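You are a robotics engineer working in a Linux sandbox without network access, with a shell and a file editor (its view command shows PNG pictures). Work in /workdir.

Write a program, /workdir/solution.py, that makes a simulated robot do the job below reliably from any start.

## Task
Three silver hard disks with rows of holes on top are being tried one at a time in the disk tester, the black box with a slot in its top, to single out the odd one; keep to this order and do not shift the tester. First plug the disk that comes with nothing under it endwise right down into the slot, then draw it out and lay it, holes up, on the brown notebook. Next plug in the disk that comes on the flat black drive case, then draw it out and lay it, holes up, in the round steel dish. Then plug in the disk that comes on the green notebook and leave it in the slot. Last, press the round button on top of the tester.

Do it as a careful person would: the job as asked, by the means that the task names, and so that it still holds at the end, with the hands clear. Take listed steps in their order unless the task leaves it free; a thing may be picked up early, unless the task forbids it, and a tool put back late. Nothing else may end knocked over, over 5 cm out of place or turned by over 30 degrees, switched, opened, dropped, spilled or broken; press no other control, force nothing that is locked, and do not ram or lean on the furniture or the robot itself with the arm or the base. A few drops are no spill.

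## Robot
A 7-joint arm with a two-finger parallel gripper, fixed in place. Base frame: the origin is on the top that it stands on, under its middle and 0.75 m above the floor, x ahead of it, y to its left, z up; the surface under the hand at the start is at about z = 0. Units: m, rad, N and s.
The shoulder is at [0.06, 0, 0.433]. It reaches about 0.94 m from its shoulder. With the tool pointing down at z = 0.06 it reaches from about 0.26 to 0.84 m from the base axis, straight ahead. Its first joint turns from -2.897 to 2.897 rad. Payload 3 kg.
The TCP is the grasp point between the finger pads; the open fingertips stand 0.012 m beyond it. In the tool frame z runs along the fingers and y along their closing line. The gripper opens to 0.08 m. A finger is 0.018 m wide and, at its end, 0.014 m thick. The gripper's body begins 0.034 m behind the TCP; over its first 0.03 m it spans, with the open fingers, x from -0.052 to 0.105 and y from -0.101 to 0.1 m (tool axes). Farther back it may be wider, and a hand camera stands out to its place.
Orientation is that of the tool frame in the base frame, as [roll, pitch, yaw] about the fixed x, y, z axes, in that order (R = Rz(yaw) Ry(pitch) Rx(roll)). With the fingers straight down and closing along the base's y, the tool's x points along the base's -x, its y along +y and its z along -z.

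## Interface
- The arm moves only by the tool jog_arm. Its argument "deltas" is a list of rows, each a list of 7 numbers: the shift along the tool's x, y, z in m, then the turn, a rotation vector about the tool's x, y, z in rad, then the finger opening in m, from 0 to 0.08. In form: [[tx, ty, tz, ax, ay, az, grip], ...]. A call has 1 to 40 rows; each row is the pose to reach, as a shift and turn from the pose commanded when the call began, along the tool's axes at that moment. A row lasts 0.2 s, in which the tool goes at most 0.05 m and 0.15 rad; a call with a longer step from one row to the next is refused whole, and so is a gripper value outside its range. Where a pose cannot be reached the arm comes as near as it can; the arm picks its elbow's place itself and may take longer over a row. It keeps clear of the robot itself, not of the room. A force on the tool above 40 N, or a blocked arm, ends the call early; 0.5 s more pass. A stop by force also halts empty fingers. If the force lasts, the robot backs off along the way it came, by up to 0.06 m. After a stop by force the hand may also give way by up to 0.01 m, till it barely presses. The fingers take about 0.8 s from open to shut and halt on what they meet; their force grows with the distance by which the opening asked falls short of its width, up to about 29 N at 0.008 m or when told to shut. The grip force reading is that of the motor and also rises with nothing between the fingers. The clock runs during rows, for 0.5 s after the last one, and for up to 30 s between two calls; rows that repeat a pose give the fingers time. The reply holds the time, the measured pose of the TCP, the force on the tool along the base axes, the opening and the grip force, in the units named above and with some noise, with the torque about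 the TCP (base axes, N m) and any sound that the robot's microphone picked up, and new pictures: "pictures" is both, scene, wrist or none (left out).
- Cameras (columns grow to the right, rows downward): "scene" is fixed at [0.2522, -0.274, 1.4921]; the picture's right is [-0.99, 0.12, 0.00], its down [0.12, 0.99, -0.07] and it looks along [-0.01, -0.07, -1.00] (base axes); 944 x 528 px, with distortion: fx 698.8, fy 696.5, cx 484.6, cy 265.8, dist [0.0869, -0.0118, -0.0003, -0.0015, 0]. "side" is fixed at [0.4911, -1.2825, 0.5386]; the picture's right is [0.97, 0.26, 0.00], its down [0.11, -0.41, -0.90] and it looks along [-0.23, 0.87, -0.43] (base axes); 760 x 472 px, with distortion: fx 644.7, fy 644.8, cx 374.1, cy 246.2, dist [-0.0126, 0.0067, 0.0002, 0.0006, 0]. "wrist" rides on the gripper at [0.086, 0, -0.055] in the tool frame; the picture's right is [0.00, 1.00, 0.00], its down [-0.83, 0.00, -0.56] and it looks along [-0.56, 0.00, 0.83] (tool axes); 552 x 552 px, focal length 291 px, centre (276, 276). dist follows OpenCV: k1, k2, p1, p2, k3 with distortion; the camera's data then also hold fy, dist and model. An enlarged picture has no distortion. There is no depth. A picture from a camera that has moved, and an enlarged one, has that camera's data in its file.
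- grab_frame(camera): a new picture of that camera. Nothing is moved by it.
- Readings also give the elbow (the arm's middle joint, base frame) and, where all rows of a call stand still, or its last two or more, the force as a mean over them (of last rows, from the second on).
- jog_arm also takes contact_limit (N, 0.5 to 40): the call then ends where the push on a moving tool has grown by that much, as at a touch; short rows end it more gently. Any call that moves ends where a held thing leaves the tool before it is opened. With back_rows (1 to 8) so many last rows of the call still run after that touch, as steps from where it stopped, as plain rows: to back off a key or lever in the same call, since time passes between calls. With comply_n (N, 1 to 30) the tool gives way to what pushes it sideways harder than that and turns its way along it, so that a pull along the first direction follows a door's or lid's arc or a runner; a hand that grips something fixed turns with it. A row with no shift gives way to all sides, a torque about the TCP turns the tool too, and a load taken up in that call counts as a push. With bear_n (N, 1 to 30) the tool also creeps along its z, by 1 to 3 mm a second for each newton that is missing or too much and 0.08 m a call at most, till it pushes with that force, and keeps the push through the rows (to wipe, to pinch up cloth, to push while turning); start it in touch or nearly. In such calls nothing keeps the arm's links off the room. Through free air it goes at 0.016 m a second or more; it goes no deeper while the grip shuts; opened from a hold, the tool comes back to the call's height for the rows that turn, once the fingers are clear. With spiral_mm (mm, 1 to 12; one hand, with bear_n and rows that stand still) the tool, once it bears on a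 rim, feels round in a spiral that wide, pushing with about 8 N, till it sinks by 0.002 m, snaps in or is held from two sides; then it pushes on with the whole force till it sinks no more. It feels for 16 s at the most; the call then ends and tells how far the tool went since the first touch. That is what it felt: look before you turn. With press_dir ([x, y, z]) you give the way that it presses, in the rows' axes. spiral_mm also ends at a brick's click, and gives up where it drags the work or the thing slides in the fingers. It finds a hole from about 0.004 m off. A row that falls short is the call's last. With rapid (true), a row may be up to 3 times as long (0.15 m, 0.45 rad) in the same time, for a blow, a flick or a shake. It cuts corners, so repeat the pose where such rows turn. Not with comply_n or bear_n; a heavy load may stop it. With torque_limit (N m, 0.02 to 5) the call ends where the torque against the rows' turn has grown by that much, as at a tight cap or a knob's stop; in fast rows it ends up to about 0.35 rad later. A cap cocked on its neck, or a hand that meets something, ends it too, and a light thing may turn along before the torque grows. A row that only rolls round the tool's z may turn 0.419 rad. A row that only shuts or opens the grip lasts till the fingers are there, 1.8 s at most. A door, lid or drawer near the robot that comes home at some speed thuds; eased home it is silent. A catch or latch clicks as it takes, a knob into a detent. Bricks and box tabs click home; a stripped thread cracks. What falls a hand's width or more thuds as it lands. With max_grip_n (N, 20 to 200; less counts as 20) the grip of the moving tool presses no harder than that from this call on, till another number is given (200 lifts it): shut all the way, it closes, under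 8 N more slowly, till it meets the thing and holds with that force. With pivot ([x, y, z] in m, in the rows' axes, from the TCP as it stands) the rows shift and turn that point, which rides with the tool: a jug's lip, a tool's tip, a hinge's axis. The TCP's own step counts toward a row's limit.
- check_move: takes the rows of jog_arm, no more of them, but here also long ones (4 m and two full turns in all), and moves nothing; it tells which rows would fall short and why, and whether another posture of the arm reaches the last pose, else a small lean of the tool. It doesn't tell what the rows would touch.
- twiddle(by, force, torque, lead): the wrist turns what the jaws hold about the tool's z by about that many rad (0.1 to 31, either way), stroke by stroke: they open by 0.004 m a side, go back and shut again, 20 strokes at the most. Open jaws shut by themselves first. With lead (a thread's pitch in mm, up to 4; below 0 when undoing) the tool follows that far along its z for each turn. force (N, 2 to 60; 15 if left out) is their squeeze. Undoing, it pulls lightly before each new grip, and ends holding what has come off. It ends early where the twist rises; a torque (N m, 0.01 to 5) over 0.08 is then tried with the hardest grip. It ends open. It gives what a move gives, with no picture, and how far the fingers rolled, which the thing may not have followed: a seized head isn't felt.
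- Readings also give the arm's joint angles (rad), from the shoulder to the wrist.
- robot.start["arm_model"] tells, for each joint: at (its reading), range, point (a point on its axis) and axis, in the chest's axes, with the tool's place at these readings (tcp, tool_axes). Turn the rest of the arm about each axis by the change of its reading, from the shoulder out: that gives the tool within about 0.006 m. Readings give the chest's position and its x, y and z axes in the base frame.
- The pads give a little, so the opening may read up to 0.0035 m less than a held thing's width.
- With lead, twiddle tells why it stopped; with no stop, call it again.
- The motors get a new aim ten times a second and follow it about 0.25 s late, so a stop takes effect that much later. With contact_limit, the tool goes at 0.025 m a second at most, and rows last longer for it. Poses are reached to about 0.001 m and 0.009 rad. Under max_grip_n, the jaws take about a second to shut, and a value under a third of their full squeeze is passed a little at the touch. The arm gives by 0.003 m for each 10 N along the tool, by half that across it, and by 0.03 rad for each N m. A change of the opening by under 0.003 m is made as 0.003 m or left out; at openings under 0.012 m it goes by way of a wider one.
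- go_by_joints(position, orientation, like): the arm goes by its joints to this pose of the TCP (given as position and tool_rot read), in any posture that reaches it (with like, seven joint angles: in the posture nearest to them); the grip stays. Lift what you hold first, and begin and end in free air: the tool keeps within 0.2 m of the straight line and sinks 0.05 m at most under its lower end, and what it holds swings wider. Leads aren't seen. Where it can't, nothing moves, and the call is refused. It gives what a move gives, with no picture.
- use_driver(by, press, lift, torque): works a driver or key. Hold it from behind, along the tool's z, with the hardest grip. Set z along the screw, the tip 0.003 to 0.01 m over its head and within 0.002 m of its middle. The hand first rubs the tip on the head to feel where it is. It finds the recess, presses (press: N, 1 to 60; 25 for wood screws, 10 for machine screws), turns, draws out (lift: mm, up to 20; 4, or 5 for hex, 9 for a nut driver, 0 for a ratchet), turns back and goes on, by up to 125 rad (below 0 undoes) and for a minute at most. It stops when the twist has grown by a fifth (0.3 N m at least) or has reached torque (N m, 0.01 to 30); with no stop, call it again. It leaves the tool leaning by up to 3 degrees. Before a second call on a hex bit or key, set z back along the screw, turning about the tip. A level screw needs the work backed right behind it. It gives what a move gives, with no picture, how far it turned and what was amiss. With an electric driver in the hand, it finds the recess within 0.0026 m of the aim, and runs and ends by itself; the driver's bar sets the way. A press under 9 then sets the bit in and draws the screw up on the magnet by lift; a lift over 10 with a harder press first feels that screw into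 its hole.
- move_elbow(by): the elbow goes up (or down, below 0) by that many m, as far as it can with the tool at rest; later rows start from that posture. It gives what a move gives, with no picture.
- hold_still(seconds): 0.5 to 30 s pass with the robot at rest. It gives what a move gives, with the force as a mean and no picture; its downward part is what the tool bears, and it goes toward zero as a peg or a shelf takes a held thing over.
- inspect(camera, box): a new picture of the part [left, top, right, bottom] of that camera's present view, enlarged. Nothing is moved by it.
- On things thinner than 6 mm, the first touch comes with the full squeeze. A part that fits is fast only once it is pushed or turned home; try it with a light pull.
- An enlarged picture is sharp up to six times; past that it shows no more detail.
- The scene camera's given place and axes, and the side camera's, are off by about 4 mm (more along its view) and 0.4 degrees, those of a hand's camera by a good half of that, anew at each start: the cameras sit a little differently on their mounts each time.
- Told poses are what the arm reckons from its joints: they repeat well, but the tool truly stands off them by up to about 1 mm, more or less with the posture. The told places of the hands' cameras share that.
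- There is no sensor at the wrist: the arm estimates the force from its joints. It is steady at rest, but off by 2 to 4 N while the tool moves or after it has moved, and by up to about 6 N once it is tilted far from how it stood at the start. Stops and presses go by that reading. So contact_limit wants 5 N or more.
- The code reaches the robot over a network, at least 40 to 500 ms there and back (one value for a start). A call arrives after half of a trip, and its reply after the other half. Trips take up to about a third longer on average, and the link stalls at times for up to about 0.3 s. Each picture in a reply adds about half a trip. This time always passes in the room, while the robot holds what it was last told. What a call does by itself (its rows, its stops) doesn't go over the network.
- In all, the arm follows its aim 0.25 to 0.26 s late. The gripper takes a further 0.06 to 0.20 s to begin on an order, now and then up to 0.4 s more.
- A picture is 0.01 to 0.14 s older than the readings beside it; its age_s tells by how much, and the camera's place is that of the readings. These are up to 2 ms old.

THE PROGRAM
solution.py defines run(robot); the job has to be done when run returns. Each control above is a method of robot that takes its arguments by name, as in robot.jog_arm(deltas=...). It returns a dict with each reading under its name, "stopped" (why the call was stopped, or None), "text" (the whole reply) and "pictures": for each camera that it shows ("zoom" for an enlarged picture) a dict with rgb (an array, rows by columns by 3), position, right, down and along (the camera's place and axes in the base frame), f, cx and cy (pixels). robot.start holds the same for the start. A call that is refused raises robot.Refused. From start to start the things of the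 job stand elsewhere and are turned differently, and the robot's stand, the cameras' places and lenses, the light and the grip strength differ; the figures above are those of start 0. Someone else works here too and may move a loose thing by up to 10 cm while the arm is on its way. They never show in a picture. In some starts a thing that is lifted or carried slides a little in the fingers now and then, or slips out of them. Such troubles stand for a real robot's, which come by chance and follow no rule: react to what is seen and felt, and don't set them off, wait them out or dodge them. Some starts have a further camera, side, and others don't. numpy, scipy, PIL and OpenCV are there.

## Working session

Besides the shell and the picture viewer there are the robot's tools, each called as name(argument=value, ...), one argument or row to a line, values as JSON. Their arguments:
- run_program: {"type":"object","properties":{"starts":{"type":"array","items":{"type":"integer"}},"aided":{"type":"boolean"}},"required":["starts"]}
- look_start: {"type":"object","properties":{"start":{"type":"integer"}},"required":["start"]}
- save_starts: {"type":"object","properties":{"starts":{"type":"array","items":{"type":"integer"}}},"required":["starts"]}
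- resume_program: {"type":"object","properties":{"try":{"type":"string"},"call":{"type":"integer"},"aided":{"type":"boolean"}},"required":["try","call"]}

Start 0 reads:
t: 0.0
position: [0.2387, -0.3756, 0.344]
tool_rot: [3.14, -0.002, 3.14]
force: [0.0, 0.0, 0.0]
ft_torque: [0.0, 0.0, 0.0]
opening: 0.08
grasp_force: 0.0
joint angles: [-1.121, -0.269, -0.007, 2.609, -0.003, 0.803, -1.122]
elbow: [0.058, 0.0039, 0.7599]
chest position: [-0.0, -0.0002, 0.4329]
chest axes: [[1.0, -0.0002, 0.0], [0.0002, 1.0, 0.0], [0.0, 0.0, 1.0]]
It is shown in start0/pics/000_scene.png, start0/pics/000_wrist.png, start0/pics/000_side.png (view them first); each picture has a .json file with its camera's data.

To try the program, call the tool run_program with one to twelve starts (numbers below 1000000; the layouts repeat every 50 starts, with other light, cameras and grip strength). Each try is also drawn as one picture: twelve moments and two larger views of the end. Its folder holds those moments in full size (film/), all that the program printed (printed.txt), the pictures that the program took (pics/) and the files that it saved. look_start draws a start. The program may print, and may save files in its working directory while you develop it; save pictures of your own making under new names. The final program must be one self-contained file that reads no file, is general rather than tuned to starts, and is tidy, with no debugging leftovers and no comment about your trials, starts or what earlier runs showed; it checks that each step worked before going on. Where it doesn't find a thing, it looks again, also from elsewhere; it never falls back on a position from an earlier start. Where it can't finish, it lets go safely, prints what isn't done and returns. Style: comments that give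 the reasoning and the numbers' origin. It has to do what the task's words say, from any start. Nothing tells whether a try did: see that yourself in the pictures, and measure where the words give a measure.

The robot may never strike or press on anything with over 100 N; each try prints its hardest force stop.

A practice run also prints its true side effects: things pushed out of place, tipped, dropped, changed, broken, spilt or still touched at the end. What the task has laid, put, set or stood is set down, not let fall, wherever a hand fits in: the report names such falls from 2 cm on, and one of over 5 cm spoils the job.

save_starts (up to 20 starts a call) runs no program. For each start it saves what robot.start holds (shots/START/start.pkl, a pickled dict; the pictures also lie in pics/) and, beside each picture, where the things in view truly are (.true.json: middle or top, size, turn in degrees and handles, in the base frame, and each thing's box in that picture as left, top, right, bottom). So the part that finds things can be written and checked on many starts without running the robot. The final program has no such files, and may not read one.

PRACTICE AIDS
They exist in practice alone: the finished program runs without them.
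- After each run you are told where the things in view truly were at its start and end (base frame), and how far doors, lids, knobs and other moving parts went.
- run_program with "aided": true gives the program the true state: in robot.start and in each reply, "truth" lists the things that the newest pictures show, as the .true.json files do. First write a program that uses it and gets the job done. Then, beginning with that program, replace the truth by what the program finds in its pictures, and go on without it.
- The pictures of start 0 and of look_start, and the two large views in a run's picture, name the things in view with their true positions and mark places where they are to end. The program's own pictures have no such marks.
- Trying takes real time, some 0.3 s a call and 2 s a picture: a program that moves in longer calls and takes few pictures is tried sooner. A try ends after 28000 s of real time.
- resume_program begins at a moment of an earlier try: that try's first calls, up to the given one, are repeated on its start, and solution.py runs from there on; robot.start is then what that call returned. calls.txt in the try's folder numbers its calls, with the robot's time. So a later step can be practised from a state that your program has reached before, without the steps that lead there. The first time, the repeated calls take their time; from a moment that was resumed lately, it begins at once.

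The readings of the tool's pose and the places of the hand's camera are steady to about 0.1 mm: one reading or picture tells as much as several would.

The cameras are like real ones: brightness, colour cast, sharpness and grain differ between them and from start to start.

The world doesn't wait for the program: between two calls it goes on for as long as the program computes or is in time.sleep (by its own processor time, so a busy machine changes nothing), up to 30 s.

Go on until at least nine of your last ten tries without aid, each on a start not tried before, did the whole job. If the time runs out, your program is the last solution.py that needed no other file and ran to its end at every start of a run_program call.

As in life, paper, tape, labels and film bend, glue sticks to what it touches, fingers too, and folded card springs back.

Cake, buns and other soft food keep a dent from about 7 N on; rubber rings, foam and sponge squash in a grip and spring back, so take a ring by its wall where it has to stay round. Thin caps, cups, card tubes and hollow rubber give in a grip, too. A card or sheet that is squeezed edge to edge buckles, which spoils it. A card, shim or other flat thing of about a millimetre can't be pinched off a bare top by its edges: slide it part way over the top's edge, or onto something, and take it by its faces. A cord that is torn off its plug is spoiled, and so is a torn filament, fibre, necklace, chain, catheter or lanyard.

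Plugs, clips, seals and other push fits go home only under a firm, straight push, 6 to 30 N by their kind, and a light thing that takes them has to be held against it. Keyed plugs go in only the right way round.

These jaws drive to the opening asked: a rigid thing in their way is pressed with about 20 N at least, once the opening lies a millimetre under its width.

```bash
cd /workdir; ls -laR . | head -50; cat start0/pics/*.json; nproc; free -g; python3 -c "import numpy, scipy, cv2, PIL; print(numpy.__version__, scipy.__version__, cv2.__version__, PIL.__version__)"
```

```text
.:
total 16
drwxr-xr-x  4 agent agent 4096 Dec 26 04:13 .
drwxr-xr-x 22 root  root  4096 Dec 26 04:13 ..
drwxr-xr-x  2 agent agent 4096 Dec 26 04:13 pics
drwxr-xr-x  3 agent agent 4096 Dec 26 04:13 start0

./pics:
total 8
drwxr-xr-x 2 agent agent 4096 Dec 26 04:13 .
drwxr-xr-x 4 agent agent 4096 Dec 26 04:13 ..

./start0:
total 12
drwxr-xr-x 3 agent agent 4096 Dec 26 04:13 .
drwxr-xr-x 4 agent agent 4096 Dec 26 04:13 ..
drwxr-xr-x 2 agent agent 4096 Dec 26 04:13 pics

./start0/pics:
total 1608
drwxr-xr-x 2 agent agent   4096 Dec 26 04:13 .
drwxr-xr-x 3 agent agent   4096 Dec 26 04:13 ..
-rw-r--r-- 1 agent agent    276 Jan  1  1970 000_scene.json
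-rw-r--r-- 1 agent agent 600495 Jan  1  1970 000_scene.png
-rw-r--r-- 1 agent agent    276 Jan  1  1970 000_side.json
-rw-r--r-- 1 agent agent 541663 Jan  1  1970 000_side.png
-rw-r--r-- 1 agent agent    196 Jan  1  1970 000_wrist.json
-rw-r--r-- 1 agent agent 477763 Jan  1  1970 000_wrist.png
{"position": [0.2522, -0.274, 1.4921], "right": [-0.993, 0.1181, 0.0], "down": [0.1178, 0.9904, -0.0723], "along": [-0.0085, -0.0718, -0.9974], "f": 698.8, "cx": 484.6, "cy": 265.8, "fy": 696.5, "dist": [0.0869, -0.0118, -0.0003, -0.0015, 0], "model": "radial", "age_s": 0.12}{"position": [0.4911, -1.2825, 0.5386], "right": [0.9662, 0.2577, 0.0], "down": [0.1097, -0.4114, -0.9048], "along": [-0.2331, 0.8743, -0.4258], "f": 644.7, "cx": 374.1, "cy": 246.2, "fy": 644.8, "dist": [-0.0126, 0.0067, 0.0002, 0.0006, 0], "model": "radial", "age_s": 0.106}{"position": [0.1524, -0.3755, 0.3985], "right": [0.0031, 1.0, 0.0038], "down": [0.8275, -0.0047, 0.5614], "along": [0.5614, 0.0014, -0.8275], "f": 290.7, "cx": 276.0, "cy": 276.0, "age_s": 0.101}2
               total        used        free      shared  buff/cache   available
Mem:               3           0           3           0           0           3
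Swap:              0           0           0
2.3.5 1.16.1 4.12.0 12.3.0
```

View /workdir/start0/pics/000_scene.png

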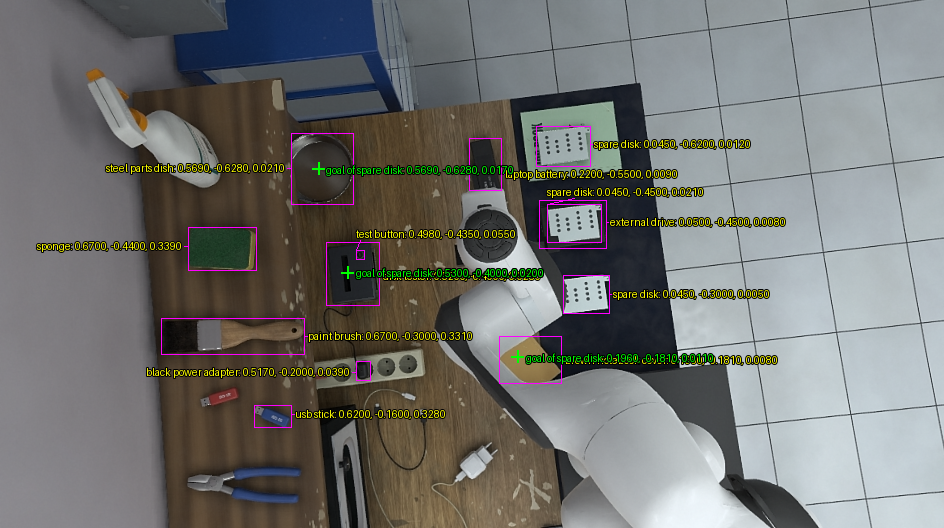

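View /workdir/start0/pics/000_wrist.png

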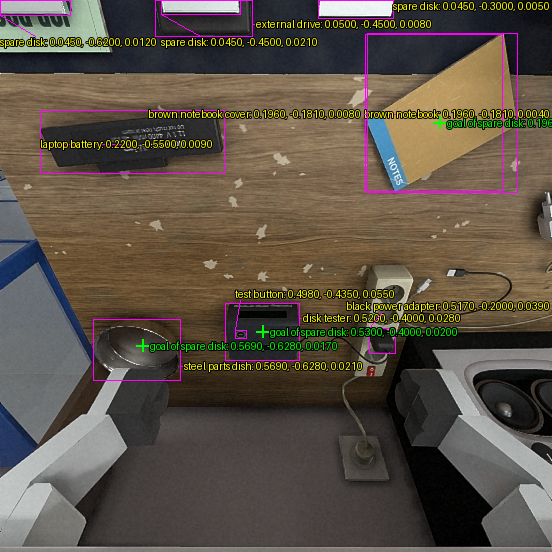

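View /workdir/start0/pics/000_side.png

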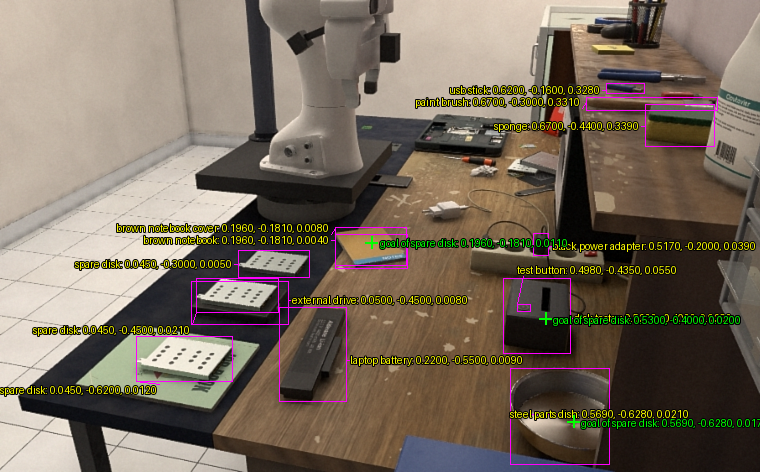

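save_starts(
  starts=[0,1,2,3,4,5,6,7,8,9,10,11,12,13,14,15,16,17,18,19],
)

```text
shots/0: start.pkl, pics/000_scene.true.json, pics/000_wrist.true.json, pics/000_side.true.json
shots/1: start.pkl, pics/000_scene.true.json, pics/000_wrist.true.json, pics/000_side.true.json
shots/2: start.pkl, pics/000_scene.true.json, pics/000_wrist.true.json, pics/000_side.true.json
shots/3: start.pkl, pics/000_scene.true.json, pics/000_wrist.true.json, pics/000_side.true.json
shots/4: start.pkl, pics/000_scene.true.json, pics/000_wrist.true.json, pics/000_side.true.json
shots/5: start.pkl, pics/000_scene.true.json, pics/000_wrist.true.json, pics/000_side.true.json
shots/6: start.pkl, pics/000_scene.true.json, pics/000_wrist.true.json, pics/000_side.true.json
shots/7: start.pkl, pics/000_scene.true.json, pics/000_wrist.true.json, pics/000_side.true.json
shots/8: start.pkl, pics/000_scene.true.json, pics/000_wrist.true.json, pics/000_side.true.json
shots/9: start.pkl, pics/000_scene.true.json, pics/000_wrist.true.json, pics/000_side.true.json
shots/10: start.pkl, pics/000_scene.true.json, pics/000_wrist.true.json, pics/000_side.true.json
shots/11: start.pkl, pics/000_scene.true.json, pics/000_wrist.true.json, pics/000_side.true.json
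shots/12: start.pkl, pics/000_scene.true.json, pics/000_wrist.true.json, pics/000_side.true.json
shots/13: start.pkl, pics/000_scene.true.json, pics/000_wrist.true.json, pics/000_side.true.json
shots/14: start.pkl, pics/000_scene.true.json, pics/000_wrist.true.json, pics/000_side.true.json
shots/15: start.pkl, pics/000_scene.true.json, pics/000_wrist.true.json, pics/000_side.true.json
shots/16: start.pkl, pics/000_scene.true.json, pics/000_wrist.true.json, pics/000_side.true.json
shots/17: start.pkl, pics/000_scene.true.json, pics/000_wrist.true.json, pics/000_side.true.json
shots/18: start.pkl, pics/000_scene.true.json, pics/000_wrist.true.json, pics/000_side.true.json
shots/19: start.pkl, pics/000_scene.true.json, pics/000_wrist.true.json, pics/000_side.true.json
```

```bash
cd /workdir; ls -R shots/0; cat shots/0/pics/000_scene.true.json; echo; python3 -c "
import pickle
d=pickle.load(open('shots/0/start.pkl','rb'))
for k,v in d.items():
    if k=='pictures':
        for c,p in v.items(): print(c,{a:(b if a!='rgb' else b.shape) for a,b in p.items()})
    else: print(k,repr(v))
"
```

```text
shots/0:
pics
start.pkl

shots/0/pics:
000_scene.json
000_scene.png
000_scene.true.json
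000_side.json
000_side.png
000_side.true.json
000_wrist.json
000_wrist.png
000_wrist.true.json
{"time_s": 0.0, "things": [{"name": "spare disk", "centre": [0.045, -0.3, 0.005], "size": [0.112, 0.072, 0.01], "yaw": 0.0, "tilt": 0, "foot_top_z": [0.0, 0.01], "box": [563, 275, 609, 313]}, {"name": "disk tester bay", "top": [0.53, -0.4, 0.02], "size": [0.075, 0.012], "yaw": -90.0}, {"name": "brown notebook", "centre": [0.196, -0.181, 0.004], "size": [0.1, 0.15, 0.007], "yaw": 32.0, "tilt": 0, "foot_top_z": [0.0, 0.007]}, {"name": "spare disk", "centre": [0.045, -0.45, 0.021], "size": [0.112, 0.072, 0.01], "yaw": 0.0, "tilt": 0, "foot_top_z": [0.016, 0.026], "box": [547, 204, 601, 242]}, {"name": "steel parts dish", "centre": [0.569, -0.628, 0.021], "size": [0.15, 0.146, 0.042], "yaw": 39.0, "tilt": 0, "foot_top_z": [0.0, 0.042], "box": [291, 133, 353, 204]}, {"name": "spare disk", "centre": [0.045, -0.62, 0.012], "size": [0.112, 0.072, 0.01], "yaw": 0.0, "tilt": 0, "foot_top_z": [0.007, 0.017], "box": [536, 126, 590, 166]}, {"name": "test button", "centre": [0.498, -0.435, 0.055], "handles": [[0.498, -0.435, 0.056]], "moves": "slides", "axis": [0.0, 0.0, -1.0], "now": -0.0, "shut_open": [0.0, 0.002], "box": [356, 250, 364, 259]}, {"name": "laptop battery", "centre": [0.22, -0.55, 0.009], "size": [0.209, 0.056, 0.018], "yaw": -85.0, "tilt": 0, "foot_top_z": [0.0, 0.019], "box": [469, 138, 501, 190]}, {"name": "brown notebook cover", "centre": [0.196, -0.181, 0.008], "handles": [[0.238, -0.154, 0.008]], "moves": "turns", "axis": [0.53, -0.85, 0.0], "pivot": [0.154, -0.208, 0.007], "now": -0.0, "shut_open": [0.0, 180.0], "box": [499, 336, 561, 383]}, {"name": "external drive", "centre": [0.05, -0.45, 0.008], "size": [0.092, 0.132, 0.016], "yaw": -90.0, "tilt": 0, "foot_top_z":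 [0.0, 0.016], "box": [539, 200, 606, 248]}, {"name": "disk tester", "centre": [0.52, -0.4, 0.028], "size": [0.12, 0.09, 0.055], "yaw": -90.0, "tilt": 0, "foot_top_z": [0.0, 0.055], "box": [326, 242, 379, 305]}, {"name": "sponge", "centre": [0.67, -0.44, 0.339], "corners": [[0.719, -0.418, 0.326], [0.631, -0.403, 0.326], [0.621, -0.462, 0.341], [0.709, -0.477, 0.326]], "top_z": 0.355, "box": [188, 227, 256, 270]}, {"name": "usb stick", "centre": [0.62, -0.16, 0.328], "size": [0.058, 0.018, 0.009], "yaw": -30.0, "tilt": 0, "foot_top_z": [0.323, 0.332], "box": [254, 405, 291, 427]}, {"name": "black power adapter", "centre": [0.517, -0.2, 0.039], "size": [0.036, 0.024, 0.066], "yaw": -90.0, "tilt": 0, "foot_top_z": [0.006, 0.072], "box": [356, 361, 370, 380]}, {"name": "paint brush", "centre": [0.67, -0.3, 0.331], "size": [0.22, 0.051, 0.017], "yaw": -4.0, "tilt": 0, "foot_top_z": [0.323, 0.34], "handles": [[0.606, -0.296, 0.331]], "box": [161, 318, 304, 354]}]}
stopped None
text 't: 0.0\nposition: [0.2387, -0.3756, 0.344]\ntool_rot: [3.14, -0.002, 3.14]\nforce: [0.0, 0.0, 0.0]\nft_torque: [0.0, 0.0, 0.0]\nopening: 0.08\ngrasp_force: 0.0\njoint angles: [-1.121, -0.269, -0.007, 2.609, -0.003, 0.803, -1.122]\nelbow: [0.058, 0.0039, 0.7599]\nchest position: [-0.0, -0.0002, 0.4329]\nchest axes: [[1.0, -0.0002, 0.0], [0.0002, 1.0, 0.0], [0.0, 0.0, 1.0]]'
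t 0.0
position [0.2387, -0.3756, 0.344]
tool_rot [3.14, -0.002, 3.14]
force [0.0, 0.0, 0.0]
ft_torque [0.0, 0.0, 0.0]
opening 0.08
grasp_force 0.0
joint angles [-1.121, -0.269, -0.007, 2.609, -0.003, 0.803, -1.122]
elbow [0.058, 0.0039, 0.7599]
chest position [-0.0, -0.0002, 0.4329]
chest axes [[1.0, -0.0002, 0.0], [0.0002, 1.0, 0.0], [0.0, 0.0, 1.0]]
scene {'position': array([ 0.2522, -0.274 ,  1.4921]), 'right': array([-0.993 ,  0.1181,  0.    ]), 'down': array([ 0.1178,  0.9904, -0.0723]), 'along': array([-0.0085, -0.0718, -0.9974]), 'f': 698.8, 'cx': 484.6, 'cy': 265.8, 'fy': 696.5, 'dist': array([ 0.0869, -0.0118, -0.0003, -0.0015,  0.    ]), 'model': 'radial', 'age_s': 0.12, 'rgb': (528, 944, 3)}
wrist {'position': array([ 0.1524, -0.3755,  0.3985]), 'right': array([0.0031, 1.    , 0.0038]), 'down': array([ 0.8275, -0.0047,  0.5614]), 'along': array([ 0.5614,  0.0014, -0.8275]), 'f': 290.7, 'cx': 276.0, 'cy': 276.0, 'age_s': 0.101, 'rgb': (552, 552, 3)}
side {'position': array([ 0.4911, -1.2825,  0.5386]), 'right': array([0.9662, 0.2577, 0.    ]), 'down': array([ 0.1097, -0.4114, -0.9048]), 'along': array([-0.2331,  0.8743, -0.4258]), 'f': 644.7, 'cx': 374.1, 'cy': 246.2, 'fy': 644.8, 'dist': array([-0.0126,  0.0067,  0.0002,  0.0006,  0.    ]), 'model': 'radial', 'age_s': 0.106, 'rgb': (472, 760, 3)}
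arm_model {'at': [-1.12033, -0.26878, -0.00611, 2.60997, -0.00279, 0.80338, -1.12242], 'range': [[-2.86234, 2.86234], [-1.72788, 1.72788], [-2.86234, 2.86234], [0.10472, 3.03687], [-2.86234, 2.86234], [-0.57596, 3.12414], [-3.64774, 2.07694]], 'point': [[0.06, 0.0, 0.0], [0.06, 0.0, 0.0], [0.0235, 0.0755, 0.3047], [0.0576, 0.0037, 0.3266], [0.2011, -0.2968, 0.1184], [0.2011, -0.2968, 0.1184], [0.239, -0.3759, 0.0111]], 'axis': [[0.0, 0.0, 1.0], [0.9003, 0.4354, 0.0], [-0.1156, 0.2391, 0.9641], [0.9028, 0.43, 0.0016], [0.3096, -0.6474, -0.6964], [0.902, 0.4317, -0.0003], [-0.0015, 0.0025, -1.0]], 'slides': [False, False, False, False, False, False, False], 'tcp': [0.2388, -0.3757, -0.0889], 'tool_axes': [[-1.0, 0.002, 0.0015], [0.002, 1.0, 0.0025], [-0.0015, 0.0025, -1.0]]}
```

save_starts(
  starts=[20,21,22,23,24,25,26,27,28,29],
)

```text
shots/20: start.pkl, pics/000_scene.true.json, pics/000_wrist.true.json, pics/000_side.true.json
shots/21: start.pkl, pics/000_scene.true.json, pics/000_wrist.true.json, pics/000_side.true.json
shots/22: start.pkl, pics/000_scene.true.json, pics/000_wrist.true.json, pics/000_side.true.json
shots/23: start.pkl, pics/000_scene.true.json, pics/000_wrist.true.json, pics/000_side.true.json
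shots/24: start.pkl, pics/000_scene.true.json, pics/000_wrist.true.json, pics/000_side.true.json
shots/25: start.pkl, pics/000_scene.true.json, pics/000_wrist.true.json, pics/000_side.true.json
shots/26: start.pkl, pics/000_scene.true.json, pics/000_wrist.true.json, pics/000_side.true.json
shots/27: start.pkl, pics/000_scene.true.json, pics/000_wrist.true.json, pics/000_side.true.json
shots/28: start.pkl, pics/000_scene.true.json, pics/000_wrist.true.json, pics/000_side.true.json
shots/29: start.pkl, pics/000_scene.true.json, pics/000_wrist.true.json, pics/000_side.true.json
```

```bash
cd /workdir; cat > tools_list.py <<'E'
import json,glob,pickle,sys
for s in range(int(sys.argv[1]),int(sys.argv[2])):
    d=pickle.load(open(f'shots/{s}/start.pkl','rb'))
    print('==',s,d['position'],d['tool_rot'],list(d['pictures']), d['pictures']['scene']['position'], d['pictures']['scene']['rgb'].shape, d['pictures']['scene']['f'],d['pictures']['wrist']['f'],d['pictures']['wrist']['rgb'].shape)
    seen={}
    for f in glob.glob(f'shots/{s}/pics/*.true.json'):
        for t in json.load(open(f))['things']:
            seen[(t['name'],tuple(t.get('centre',t.get('top'))))]=t
    for k in sorted(seen):
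        t=seen[k]
        if any(w in k[0] for w in ['disk','note','dish','button','drive']) and 'cover' not in k[0]:
            print('  ',k,t.get('size'),t.get('yaw'),t.get('foot_top_z'))
        else: print('      -',k)
E
python3 tools_list.py 0 12
```

```text
== 0 [0.2387, -0.3756, 0.344] [3.14, -0.002, 3.14] ['scene', 'wrist', 'side'] [ 0.2522 -0.274   1.4921] (528, 944, 3) 698.8 290.7 (552, 552, 3)
      - ('black power adapter', (0.517, -0.2, 0.039))
   ('brown notebook', (0.196, -0.181, 0.004)) [0.1, 0.15, 0.007] 32.0 [0.0, 0.007]
      - ('brown notebook cover', (0.196, -0.181, 0.008))
   ('disk tester', (0.52, -0.4, 0.028)) [0.12, 0.09, 0.055] -90.0 [0.0, 0.055]
   ('disk tester bay', (0.53, -0.4, 0.02)) [0.075, 0.012] -90.0 None
   ('external drive', (0.05, -0.45, 0.008)) [0.092, 0.132, 0.016] -90.0 [0.0, 0.016]
      - ('laptop battery', (0.22, -0.55, 0.009))
      - ('paint brush', (0.67, -0.3, 0.331))
   ('spare disk', (0.045, -0.62, 0.012)) [0.112, 0.072, 0.01] 0.0 [0.007, 0.017]
   ('spare disk', (0.045, -0.45, 0.021)) [0.112, 0.072, 0.01] 0.0 [0.016, 0.026]
   ('spare disk', (0.045, -0.3, 0.005)) [0.112, 0.072, 0.01] 0.0 [0.0, 0.01]
      - ('sponge', (0.67, -0.44, 0.339))
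   ('steel parts dish', (0.569, -0.628, 0.021)) [0.15, 0.146, 0.042] 39.0 [0.0, 0.042]
   ('test button', (0.498, -0.435, 0.055)) None None None
      - ('usb stick', (0.62, -0.16, 0.328))
== 1 [0.4022, -0.2198, 0.2818] [-3.141, 0.0, 3.14] ['scene', 'wrist', 'side'] [0.5561 0.1804 1.078 ] (528, 944, 3) 698.8 290.7 (552, 552, 3)
   ('brown notebook', (0.383, -0.063, 0.004)) [0.1, 0.15, 0.007] -12.0 [0.0, 0.007]
      - ('brown notebook cover', (0.384, -0.064, 0.008))
   ('disk tester bay', (0.693, 0.057, 0.02)) [0.075, 0.012] -45.0 None
   ('external drive', (0.389, -0.318, 0.008)) [0.092, 0.132, 0.016] -45.0 [0.0, 0.016]
   ('green notebook', (0.502, -0.459, 0.003)) [0.15, 0.2, 0.006] -45.0 [0.0, 0.006]
      - ('green notebook cover', (0.503, -0.46, 0.007))
      - ('laptop battery', (0.58, -0.268, 0.009))
   ('spare disk', (0.279, -0.216, 0.005)) [0.112, 0.072, 0.01] 45.0 [0.0, 0.01]
   ('spare disk', (0.386, -0.322, 0.021)) [0.112, 0.072, 0.01] 45.0 [0.016, 0.026]
   ('spare disk', (0.506, -0.442, 0.012)) [0.112, 0.072, 0.01] 45.0 [0.007, 0.017]
   ('steel parts dish', (0.865, -0.07, 0.021)) [0.15, 0.146, 0.042] -32.0 [0.0, 0.042]
   ('test button', (0.695, 0.009, 0.055)) None None None
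== 2 [0.5517, 0.0626, 0.2777] [3.142, 0.0, -3.142] ['scene', 'wrist', 'side'] [ 0.7878 -0.3202  1.0104] (528, 944, 3) 509.6 290.7 (552, 552, 3)
      - ('black power adapter', (0.542, 0.189, 0.039))
   ('brown notebook', (0.377, -0.067, 0.004)) [0.1, 0.15, 0.007] -54.0 [0.0, 0.007]
   ('disk tester', (0.686, 0.05, 0.028)) [0.12, 0.09, 0.055] -45.0 [0.0, 0.055]
   ('disk tester bay', (0.693, 0.057, 0.02)) [0.075, 0.012] -45.0 None
   ('disk tester cord', (0.619, 0.16, 0.031)) None None None
      - ('paint brush', (0.721, 0.227, 0.331))
      - ('power strip', (0.539, 0.185, 0.021))
   ('spare disk', (0.279, -0.216, 0.005)) [0.112, 0.072, 0.01] 45.0 [0.0, 0.01]
   ('spare disk', (0.386, -0.322, 0.021)) [0.112, 0.072, 0.01] 45.0 [0.016, 0.026]
   ('spare disk', (0.506, -0.442, 0.012)) [0.112, 0.072, 0.01] 45.0 [0.007, 0.017]
      - ('speaker volume knob', (0.448, 0.307, 0.222))
      - ('sponge', (0.82, 0.128, 0.339))
   ('steel parts dish', (0.763, -0.153, 0.021)) [0.15, 0.146, 0.042] 95.0 [0.0, 0.042]
   ('test button', (0.695, 0.009, 0.055)) None None None
      - ('usb stick', (0.587, 0.29, 0.328))
      - ('usb stick', (0.672, 0.318, 0.328))
== 3 [0.2537, -0.401, 0.2776] [-3.141, 0.0, -3.142] ['scene', 'wrist', 'side'] [0.3727 0.2032 0.9613] (528, 944, 3) 698.8 290.7 (552, 552, 3)
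   ('brown notebook', (0.302, -0.011, 0.004)) [0.1, 0.15, 0.007] -89.0 [0.0, 0.007]
   ('disk tester bay', (0.693, 0.057, 0.02)) [0.075, 0.012] -45.0 None
   ('external drive', (0.389, -0.318, 0.008)) [0.092, 0.132, 0.016] -45.0 [0.0, 0.016]
   ('green notebook', (0.502, -0.46, 0.003)) [0.15, 0.2, 0.006] -45.0 [0.0, 0.006]
      - ('green notebook cover', (0.502, -0.46, 0.007))
      - ('laptop battery', (0.58, -0.268, 0.009))
   ('spare disk', (0.279, -0.216, 0.005)) [0.112, 0.072, 0.01] 45.0 [0.0, 0.01]
   ('spare disk', (0.385, -0.322, 0.021)) [0.112, 0.072, 0.01] 45.0 [0.016, 0.026]
   ('spare disk', (0.506, -0.442, 0.012)) [0.112, 0.072, 0.01] 45.0 [0.007, 0.017]
   ('steel parts dish', (0.643, -0.151, 0.021)) [0.15, 0.146, 0.042] -135.0 [0.0, 0.042]
   ('test button', (0.695, 0.009, 0.055)) None None None
== 4 [0.3343, -0.3377, 0.303] [3.141, 0.0, -3.141] ['scene', 'wrist', 'side'] [ 0.4973 -0.0643  1.0842] (528, 944, 3) 514.8 290.7 (552, 552, 3)
   ('brown notebook', (0.29, -0.02, 0.004)) [0.1, 0.15, 0.007] 108.0 [0.0, 0.007]
      - ('brown notebook cover', (0.29, -0.019, 0.008))
   ('disk tester bay', (0.693, 0.057, 0.02)) [0.075, 0.012] -45.0 None
   ('external drive', (0.389, -0.318, 0.008)) [0.092, 0.132, 0.016] -45.0 [0.0, 0.016]
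   ('green notebook', (0.502, -0.459, 0.003)) [0.15, 0.2, 0.006] -45.0 [0.0, 0.006]
      - ('green notebook cover', (0.503, -0.46, 0.007))
      - ('laptop battery', (0.58, -0.268, 0.009))
   ('spare disk', (0.279, -0.216, 0.005)) [0.112, 0.072, 0.01] 45.0 [0.0, 0.01]
   ('spare disk', (0.386, -0.322, 0.021)) [0.112, 0.072, 0.01] 45.0 [0.016, 0.026]
   ('spare disk', (0.506, -0.442, 0.012)) [0.112, 0.072, 0.01] 45.0 [0.007, 0.017]
   ('steel parts dish', (0.815, -0.192, 0.021)) [0.15, 0.146, 0.042] 43.0 [0.0, 0.042]
   ('test button', (0.695, 0.009, 0.055)) None None None
== 5 [0.4451, -0.1926, 0.2871] [3.142, 0.0, 3.142] ['scene', 'wrist', 'side'] [ 0.7447 -0.3183  1.4435] (528, 944, 3) 698.8 290.7 (552, 552, 3)
   ('brown notebook', (0.415, -0.034, 0.004)) [0.1, 0.15, 0.007] -140.0 [0.0, 0.007]
      - ('brown notebook cover', (0.415, -0.035, 0.008))
   ('disk tester', (0.686, 0.05, 0.028)) [0.12, 0.09, 0.055] -45.0 [0.0, 0.055]
   ('disk tester bay', (0.693, 0.057, 0.02)) [0.075, 0.012] -45.0 None
   ('external drive', (0.389, -0.318, 0.008)) [0.092, 0.132, 0.016] -45.0 [0.0, 0.016]
   ('green notebook', (0.502, -0.459, 0.003)) [0.15, 0.2, 0.006] -45.0 [0.0, 0.006]
      - ('green notebook cover', (0.503, -0.46, 0.007))
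      - ('laptop battery', (0.58, -0.268, 0.009))
   ('spare disk', (0.279, -0.216, 0.005)) [0.112, 0.072, 0.01] 45.0 [0.0, 0.01]
   ('spare disk', (0.386, -0.322, 0.021)) [0.112, 0.072, 0.01] 45.0 [0.016, 0.026]
   ('spare disk', (0.506, -0.442, 0.012)) [0.112, 0.072, 0.01] 45.0 [0.007, 0.017]
   ('steel parts dish', (0.858, -0.089, 0.021)) [0.15, 0.146, 0.042] -107.0 [0.0, 0.042]
   ('test button', (0.695, 0.009, 0.055)) None None None
== 6 [0.5137, 0.2223, 0.2848] [-3.142, 0.0, -3.142] ['scene', 'wrist', 'side'] [0.7896 0.27   1.3551] (528, 944, 3) 698.8 290.7 (552, 552, 3)
   ('brown notebook', (0.265, 0.232, 0.004)) [0.1, 0.15, 0.007] -62.0 [0.0, 0.007]
      - ('brown notebook cover', (0.265, 0.232, 0.008))
   ('disk tester', (0.45, 0.52, 0.028)) [0.12, 0.09, 0.055] 0.0 [0.0, 0.055]
   ('disk tester bay', (0.45, 0.53, 0.02)) [0.075, 0.012] 0.0 None
   ('external drive', (0.5, 0.05, 0.008)) [0.092, 0.132, 0.016] 0.0 [0.0, 0.016]
   ('green notebook', (0.68, 0.03, 0.003)) [0.15, 0.2, 0.006] 0.0 [0.0, 0.006]
      - ('green notebook cover', (0.68, 0.03, 0.007))
      - ('laptop battery', (0.6, 0.22, 0.009))
   ('spare disk', (0.35, 0.045, 0.005)) [0.112, 0.072, 0.01] 90.0 [0.0, 0.01]
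   ('spare disk', (0.5, 0.045, 0.021)) [0.112, 0.072, 0.01] 90.0 [0.016, 0.026]
   ('spare disk', (0.67, 0.045, 0.012)) [0.112, 0.072, 0.01] 90.0 [0.007, 0.017]
   ('steel parts dish', (0.64, 0.375, 0.021)) [0.15, 0.146, 0.042] 171.0 [0.0, 0.042]
   ('test button', (0.485, 0.498, 0.055)) None None None
== 7 [0.5157, 0.2174, 0.3334] [3.141, 0.0, -3.142] ['scene', 'wrist', 'side'] [0.6492 0.0607 1.4516] (528, 944, 3) 698.8 290.7 (552, 552, 3)
   ('brown notebook', (0.216, 0.19, 0.004)) [0.1, 0.15, 0.007] -34.0 [0.0, 0.007]
      - ('brown notebook cover', (0.216, 0.19, 0.008))
   ('disk tester', (0.45, 0.52, 0.028)) [0.12, 0.09, 0.055] 0.0 [0.0, 0.055]
   ('disk tester bay', (0.45, 0.53, 0.02)) [0.075, 0.012] 0.0 None
   ('external drive', (0.5, 0.05, 0.008)) [0.092, 0.132, 0.016] 0.0 [0.0, 0.016]
   ('green notebook', (0.68, 0.03, 0.003)) [0.15, 0.2, 0.006] 0.0 [0.0, 0.006]
      - ('green notebook cover', (0.68, 0.03, 0.007))
      - ('laptop battery', (0.6, 0.22, 0.009))
   ('spare disk', (0.35, 0.045, 0.005)) [0.112, 0.072, 0.01] 90.0 [0.0, 0.01]
   ('spare disk', (0.5, 0.045, 0.021)) [0.112, 0.072, 0.01] 90.0 [0.016, 0.026]
   ('spare disk', (0.67, 0.045, 0.012)) [0.112, 0.072, 0.01] 90.0 [0.007, 0.017]
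   ('steel parts dish', (0.691, 0.512, 0.021)) [0.15, 0.146, 0.042] -138.0 [0.0, 0.042]
   ('test button', (0.485, 0.498, 0.055)) None None None
== 8 [0.5557, -0.0654, 0.2456] [-3.141, -0.002, -3.14] ['scene', 'wrist', 'side'] [ 0.5984 -0.3254  1.0737] (528, 944, 3) 698.8 290.7 (552, 552, 3)
      - ('black power adapter', (0.542, 0.189, 0.039))
   ('brown notebook', (0.358, -0.025, 0.004)) [0.1, 0.15, 0.007] 20.0 [0.0, 0.007]
      - ('brown notebook cover', (0.358, -0.025, 0.008))
   ('disk tester', (0.686, 0.05, 0.028)) [0.12, 0.09, 0.055] -45.0 [0.0, 0.055]
   ('disk tester bay', (0.693, 0.057, 0.02)) [0.075, 0.012] -45.0 None
   ('disk tester cord', (0.619, 0.16, 0.031)) None None None
      - ('laptop battery', (0.58, -0.268, 0.009))
      - ('paint brush', (0.721, 0.226, 0.331))
      - ('power strip', (0.539, 0.185, 0.021))
   ('spare disk', (0.279, -0.216, 0.005)) [0.112, 0.072, 0.01] 45.0 [0.0, 0.01]
   ('spare disk', (0.385, -0.322, 0.021)) [0.112, 0.072, 0.01] 45.0 [0.016, 0.026]
   ('spare disk', (0.506, -0.442, 0.012)) [0.112, 0.072, 0.01] 45.0 [0.007, 0.017]
      - ('sponge', (0.82, 0.127, 0.339))
   ('steel parts dish', (0.818, -0.078, 0.021)) [0.15, 0.146, 0.042] -118.0 [0.0, 0.042]
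   ('test button', (0.695, 0.009, 0.055)) None None None
      - ('usb stick', (0.587, 0.29, 0.328))
== 9 [0.3757, 0.1843, 0.2525] [-3.142, 0.0, 3.142] ['scene', 'wrist', 'side'] [0.4075 0.0097 1.0412] (528, 944, 3) 663.4 290.7 (552, 552, 3)
      - ('black micro plug', (0.402, 0.241, 0.004))
      - ('black power adapter', (0.472, 0.189, 0.039))
      - ('black usb plug', (0.317, 0.193, 0.004))
   ('brown notebook', (0.296, -0.03, 0.004)) [0.1, 0.15, 0.007] -76.0 [0.0, 0.007]
   ('disk tester bay', (0.622, 0.057, 0.02)) [0.075, 0.012] -45.0 None
      - ('pliers', (0.486, 0.39, 0.331))
      - ('power strip', (0.468, 0.185, 0.021))
      - ('power strip switch', (0.533, 0.25, 0.045))
      - ('small white plug', (0.364, 0.18, 0.004))
   ('spare disk', (0.209, -0.216, 0.005)) [0.112, 0.072, 0.01] 45.0 [0.0, 0.01]
   ('spare disk', (0.315, -0.322, 0.021)) [0.112, 0.072, 0.01] 45.0 [0.016, 0.026]
   ('spare disk', (0.435, -0.442, 0.012)) [0.112, 0.072, 0.01] 45.0 [0.007, 0.017]
      - ('speaker volume knob', (0.377, 0.307, 0.222))
   ('steel parts dish', (0.586, -0.133, 0.021)) [0.15, 0.146, 0.042] 144.0 [0.0, 0.042]
   ('test button', (0.624, 0.009, 0.055)) None None None
      - ('usb stick', (0.516, 0.29, 0.328))
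== 10 [0.3728, -0.3162, 0.277] [3.141, -0.002, -3.139] ['scene', 'wrist', 'side'] [ 0.5988 -0.0895  1.0779] (528, 944, 3) 486.1 290.7 (552, 552, 3)
   ('brown notebook', (0.326, -0.012, 0.004)) [0.1, 0.15, 0.007] -89.0 [0.0, 0.007]
      - ('brown notebook cover', (0.326, -0.012, 0.008))
   ('disk tester bay', (0.693, 0.057, 0.02)) [0.075, 0.012] -45.0 None
   ('external drive', (0.389, -0.318, 0.008)) [0.092, 0.132, 0.016] -45.0 [0.0, 0.016]
   ('green notebook', (0.502, -0.459, 0.003)) [0.15, 0.2, 0.006] -45.0 [0.0, 0.006]
      - ('green notebook cover', (0.503, -0.46, 0.007))
      - ('laptop battery', (0.58, -0.268, 0.009))
   ('spare disk', (0.279, -0.216, 0.005)) [0.112, 0.072, 0.01] 45.0 [0.0, 0.01]
   ('spare disk', (0.386, -0.322, 0.021)) [0.112, 0.072, 0.01] 45.0 [0.016, 0.026]
   ('spare disk', (0.506, -0.442, 0.012)) [0.112, 0.072, 0.01] 45.0 [0.007, 0.017]
   ('steel parts dish', (0.767, -0.227, 0.021)) [0.15, 0.146, 0.042] 111.0 [0.0, 0.042]
   ('test button', (0.695, 0.009, 0.055)) None None None
== 11 [0.4294, 0.2253, 0.2544] [-3.141, 0.0, 3.141] ['scene', 'wrist', 'side'] [ 0.2858 -0.0451  1.0571] (528, 944, 3) 640.6 290.7 (552, 552, 3)
      - ('black micro plug', (0.472, 0.241, 0.004))
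      - ('black power adapter', (0.542, 0.189, 0.039))
      - ('black usb cable', (0.381, 0.271, 0.002))
      - ('black usb plug', (0.388, 0.193, 0.004))
   ('brown notebook', (0.398, 0.002, 0.004)) [0.1, 0.15, 0.007] 125.0 [0.0, 0.007]
   ('disk tester bay', (0.693, 0.057, 0.02)) [0.075, 0.012] -45.0 None
      - ('pliers', (0.557, 0.39, 0.331))
      - ('small white plug', (0.435, 0.18, 0.004))
   ('spare disk', (0.279, -0.216, 0.005)) [0.112, 0.072, 0.01] 45.0 [0.0, 0.01]
   ('spare disk', (0.385, -0.322, 0.021)) [0.112, 0.072, 0.01] 45.0 [0.016, 0.026]
   ('spare disk', (0.506, -0.442, 0.012)) [0.112, 0.072, 0.01] 45.0 [0.007, 0.017]
      - ('speaker', (0.481, 0.442, 0.135))
      - ('speaker volume knob', (0.448, 0.307, 0.222))
   ('steel parts dish', (0.759, -0.127, 0.021)) [0.15, 0.146, 0.042] 168.0 [0.0, 0.042]
   ('test button', (0.695, 0.009, 0.055)) None None None
      - ('usb stick', (0.587, 0.29, 0.328))
```

```bash
cd /workdir; cat > tools_list2.py <<'E'
import json,glob,pickle,sys,numpy as np
for s in range(int(sys.argv[1]),int(sys.argv[2])):
    d=pickle.load(open(f'shots/{s}/start.pkl','rb'))
    seen={}
    for f in glob.glob(f'shots/{s}/pics/*.true.json'):
        for t in json.load(open(f))['things']:
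            seen[(t['name'],tuple(t.get('centre',t.get('top'))))]=t
    g=lambda n:[t for k,t in sorted(seen.items()) if k[0]==n]
    bay=g('disk tester bay')[0]; a=np.radians(bay['yaw']); R=np.array([[np.cos(a),np.sin(a)],[-np.sin(a),np.cos(a)]]); o=np.array(bay['top'][:2])
    L=lambda p:np.round(R@(np.array(p[:2])-o),3).tolist()
    ds=sorted(g('spare disk'),key=lambda t:t['centre'][2])
    print(s,'bay',bay['top'],bay['yaw'],'robot',L([0,0]),'disks',[(L(t['centre']),t['yaw']-bay['yaw']) for t in ds],'dish',[(L(t['centre'])) for t in g('steel parts dish')],'nb',[(L(t['centre']),t['yaw']-bay['yaw']) for t in g('brown notebook')], 'cam',L(d['pictures']['scene']['position']),d['pictures']['scene']['position'][2],'side' in d['pictures'], 'tcp',L(d['position']))
E
python3 tools_list2.py 0 30
python3 - <<'E'
from PIL import Image
for name,cam in (('scene','scene'),):
  for k in range(2):
    W=Image.new('RGB',(944*2,528*3))
    for i in range(6):
        W.paste(Image.open(f'/workdir/shots/{k*6+i+1}/pics/000_{cam}.png'),((i%2)*944,(i//2)*528))
    W.save(f'/tmp/m_{cam}{k}.png')
E
```

```text
0 bay [0.53, -0.4, 0.02] -90.0 robot [-0.4, -0.53] disks [([-0.1, -0.485], 90.0), ([0.22, -0.485], 90.0), ([0.05, -0.485], 90.0)] dish [[0.228, 0.039]] nb [([-0.219, -0.334], 122.0)] cam [-0.126, -0.278] 1.4921 True tcp [-0.024, -0.291]
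1 bay [0.693, 0.057, 0.02] -45.0 robot [-0.45, -0.53] disks [([-0.1, -0.486], 90.0), ([0.221, -0.485], 90.0), ([0.051, -0.485], 90.0)] dish [[0.211, 0.032]] nb [([-0.134, -0.304], 33.0)] cam [-0.184, -0.01] 1.078 True tcp [-0.01, -0.401]
2 bay [0.693, 0.057, 0.02] -45.0 robot [-0.45, -0.53] disks [([-0.1, -0.486], 90.0), ([0.221, -0.485], 90.0), ([0.051, -0.485], 90.0)] dish [[0.198, -0.099]] nb [([-0.136, -0.311], -9.0)] cam [0.334, -0.2] 1.0104 True tcp [-0.104, -0.096]
3 bay [0.693, 0.057, 0.02] -45.0 robot [-0.45, -0.53] disks [([-0.1, -0.486], 90.0), ([0.221, -0.485], 90.0), ([0.05, -0.486], 90.0)] dish [[0.112, -0.182]] nb [([-0.228, -0.325], -44.0)] cam [-0.33, -0.123] 0.9613 True tcp [0.013, -0.634]
4 bay [0.693, 0.057, 0.02] -45.0 robot [-0.45, -0.53] disks [([-0.1, -0.486], 90.0), ([0.221, -0.485], 90.0), ([0.051, -0.485], 90.0)] dish [[0.262, -0.09]] nb [([-0.231, -0.339], 153.0)] cam [-0.053, -0.224] 1.0842 True tcp [0.025, -0.533]
5 bay [0.693, 0.057, 0.02] -45.0 robot [-0.45, -0.53] disks [([-0.1, -0.486], 90.0), ([0.221, -0.485], 90.0), ([0.051, -0.485], 90.0)] dish [[0.22, 0.013]] nb [([-0.132, -0.261], -95.0)] cam [0.302, -0.229] 1.4435 True tcp [0.001, -0.352]
6 bay [0.45, 0.53, 0.02] 0.0 robot [-0.45, -0.53] disks [([-0.1, -0.485], 90.0), ([0.22, -0.485], 90.0), ([0.05, -0.485], 90.0)] dish [[0.19, -0.155]] nb [([-0.185, -0.298], -62.0)] cam [0.34, -0.26] 1.3551 True tcp [0.064, -0.308]
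7 bay [0.45, 0.53, 0.02] 0.0 robot [-0.45, -0.53] disks [([-0.1, -0.485], 90.0), ([0.22, -0.485], 90.0), ([0.05, -0.485], 90.0)] dish [[0.241, -0.018]] nb [([-0.234, -0.34], -34.0)] cam [0.199, -0.469] 1.4516 True tcp [0.066, -0.313]
8 bay [0.693, 0.057, 0.02] -45.0 robot [-0.45, -0.53] disks [([-0.1, -0.486], 90.0), ([0.221, -0.485], 90.0), ([0.05, -0.486], 90.0)] dish [[0.184, -0.007]] nb [([-0.179, -0.295], 65.0)] cam [0.204, -0.337] 1.0737 True tcp [-0.011, -0.184]
9 bay [0.622, 0.057, 0.02] -45.0 robot [-0.4, -0.48] disks [([-0.099, -0.485], 90.0), ([0.221, -0.485], 90.0), ([0.051, -0.485], 90.0)] dish [[0.109, -0.16]] nb [([-0.169, -0.292], -31.0)] cam [-0.118, -0.185] 1.0412 True tcp [-0.264, -0.084]
10 bay [0.693, 0.057, 0.02] -45.0 robot [-0.45, -0.53] disks [([-0.1, -0.486], 90.0), ([0.221, -0.485], 90.0), ([0.051, -0.485], 90.0)] dish [[0.253, -0.148]] nb [([-0.211, -0.308], -44.0)] cam [0.037, -0.17] 1.0779 True tcp [0.037, -0.49]
11 bay [0.693, 0.057, 0.02] -45.0 robot [-0.45, -0.53] disks [([-0.1, -0.486], 90.0), ([0.221, -0.485], 90.0), ([0.05, -0.486], 90.0)] dish [[0.177, -0.083]] nb [([-0.17, -0.247], 170.0)] cam [-0.216, -0.36] 1.0571 True tcp [-0.305, -0.067]
12 bay [0.45, 0.53, 0.02] 0.0 robot [-0.45, -0.53] disks [([-0.1, -0.485], 90.0), ([0.22, -0.485], 90.0), ([0.05, -0.485], 90.0)] dish [[0.229, 0.032]] nb [([-0.135, -0.315], -17.0)] cam [0.51, -0.212] 1.3766 True tcp [0.017, -0.221]
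13 bay [0.45, 0.53, 0.02] 0.0 robot [-0.45, -0.53] disks [([-0.1, -0.485], 90.0), ([0.22, -0.485], 90.0), ([0.05, -0.485], 90.0)] dish [[0.194, -0.033]] nb [([-0.239, -0.398], 116.0)] cam [0.026, -0.163] 1.0912 True tcp [-0.114, -0.163]
14 bay [0.658, 0.092, 0.02] -45.0 robot [-0.4, -0.53] disks [([-0.1, -0.485], 90.0), ([0.219, -0.485], 90.0), ([0.049, -0.485], 90.0)] dish [[0.182, -0.022]] nb [([-0.146, -0.306], -105.0)] cam [0.0, -0.06] 1.0594 True tcp [-0.075, -0.092]
15 bay [0.693, 0.057, 0.02] -45.0 robot [-0.45, -0.53] disks [([-0.1, -0.486], 90.0), ([0.221, -0.485], 90.0), ([0.051, -0.485], 90.0)] dish [[0.231, -0.127]] nb [([-0.191, -0.325], -12.0)] cam [0.417, -0.037] 1.3234 True tcp [-0.117, -0.177]
16 bay [0.45, 0.53, 0.02] 0.0 robot [-0.45, -0.53] disks [([-0.1, -0.485], 90.0), ([0.22, -0.485], 90.0), ([0.05, -0.485], 90.0)] dish [[0.212, -0.111]] nb [([-0.24, -0.303], 125.0)] cam [-0.057, -0.14] 1.0713 True tcp [0.109, -0.556]
17 bay [0.48, -0.4, 0.02] -90.0 robot [-0.4, -0.48] disks [([-0.1, -0.485], 90.0), ([0.22, -0.485], 90.0), ([0.05, -0.485], 90.0)] dish [[0.256, -0.139]] nb [([-0.239, -0.292], 207.0)] cam [0.236, -0.069] 1.0222 True tcp [-0.121, -0.083]
18 bay [0.53, -0.4, 0.02] -90.0 robot [-0.4, -0.53] disks [([-0.1, -0.485], 90.0), ([0.22, -0.485], 90.0), ([0.05, -0.485], 90.0)] dish [[0.197, -0.093]] nb [([-0.156, -0.314], -18.0)] cam [-0.005, -0.179] 1.079 True tcp [-0.279, -0.06]
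19 bay [0.693, 0.057, 0.02] -45.0 robot [-0.45, -0.53] disks [([-0.1, -0.486], 90.0), ([0.221, -0.485], 90.0), ([0.051, -0.485], 90.0)] dish [[0.244, 0.012]] nb [([-0.245, -0.31], 161.0)] cam [0.107, 0.036] 1.0974 True tcp [0.065, -0.433]
20 bay [0.658, 0.092, 0.02] -45.0 robot [-0.4, -0.53] disks [([-0.1, -0.485], 90.0), ([0.219, -0.485], 90.0), ([0.049, -0.485], 90.0)] dish [[0.263, -0.075]] nb [([-0.197, -0.335], -108.0)] cam [0.257, -0.072] 1.4266 True tcp [0.014, -0.278]
21 bay [0.693, 0.057, 0.02] -45.0 robot [-0.45, -0.53] disks [([-0.1, -0.486], 90.0), ([0.221, -0.485], 90.0), ([0.051, -0.485], 90.0)] dish [[0.205, -0.054]] nb [([-0.172, -0.329], -134.0)] cam [-0.138, -0.041] 1.0608 True tcp [0.027, -0.44]
22 bay [0.693, 0.057, 0.02] -45.0 robot [-0.45, -0.53] disks [([-0.1, -0.486], 90.0), ([0.221, -0.485], 90.0), ([0.051, -0.485], 90.0)] dish [[0.177, -0.028]] nb [([-0.17, -0.26], -11.0)] cam [-0.279, -0.1] 1.0485 True tcp [0.031, -0.465]
23 bay [0.53, -0.45, 0.02] -90.0 robot [-0.45, -0.53] disks [([-0.1, -0.485], 90.0), ([0.22, -0.485], 90.0), ([0.05, -0.485], 90.0)] dish [[0.198, 0.03]] nb [([-0.241, -0.4], 190.0)] cam [0.238, -0.168] 1.4572 True tcp [-0.014, -0.185]
24 bay [0.45, 0.53, 0.02] 0.0 robot [-0.45, -0.53] disks [([-0.1, -0.485], 90.0), ([0.22, -0.485], 90.0), ([0.05, -0.485], 90.0)] dish [[0.198, -0.098]] nb [([-0.167, -0.319], 36.0)] cam [-0.204, -0.118] 1.0447 True tcp [0.008, -0.485]
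25 bay [0.45, 0.53, 0.02] 0.0 robot [-0.45, -0.53] disks [([-0.1, -0.485], 90.0), ([0.22, -0.485], 90.0), ([0.05, -0.485], 90.0)] dish [[0.243, -0.052]] nb [([-0.253, -0.392], 46.0)] cam [0.113, -0.159] 1.1153 True tcp [-0.164, -0.134]
26 bay [0.693, 0.057, 0.02] -45.0 robot [-0.45, -0.53] disks [([-0.1, -0.486], 90.0), ([0.221, -0.485], 90.0), ([0.051, -0.485], 90.0)] dish [[0.175, -0.112]] nb [([-0.202, -0.342], -67.0)] cam [0.041, -0.108] 1.0356 True tcp [-0.092, -0.125]
27 bay [0.693, 0.057, 0.02] -45.0 robot [-0.45, -0.53] disks [([-0.1, -0.486], 90.0), ([0.221, -0.485], 90.0), ([0.051, -0.485], 90.0)] dish [[0.209, -0.046]] nb [([-0.162, -0.306], 96.0)] cam [0.038, -0.052] 1.4307 True tcp [0.009, -0.433]
28 bay [0.693, 0.057, 0.02] -45.0 robot [-0.45, -0.53] disks [([-0.1, -0.486], 90.0), ([0.221, -0.485], 90.0), ([0.05, -0.486], 90.0)] dish [[0.267, -0.098]] nb [([-0.245, -0.32], 172.0)] cam [0.167, -0.101] 1.0794 True tcp [-0.211, -0.091]
29 bay [0.622, 0.057, 0.02] -45.0 robot [-0.4, -0.48] disks [([-0.099, -0.485], 90.0), ([0.221, -0.485], 90.0), ([0.051, -0.485], 90.0)] dish [[0.202, 0.04]] nb [([-0.196, -0.32], -53.0)] cam [0.056, -0.112] 1.1098 True tcp [0.052, -0.204]
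```

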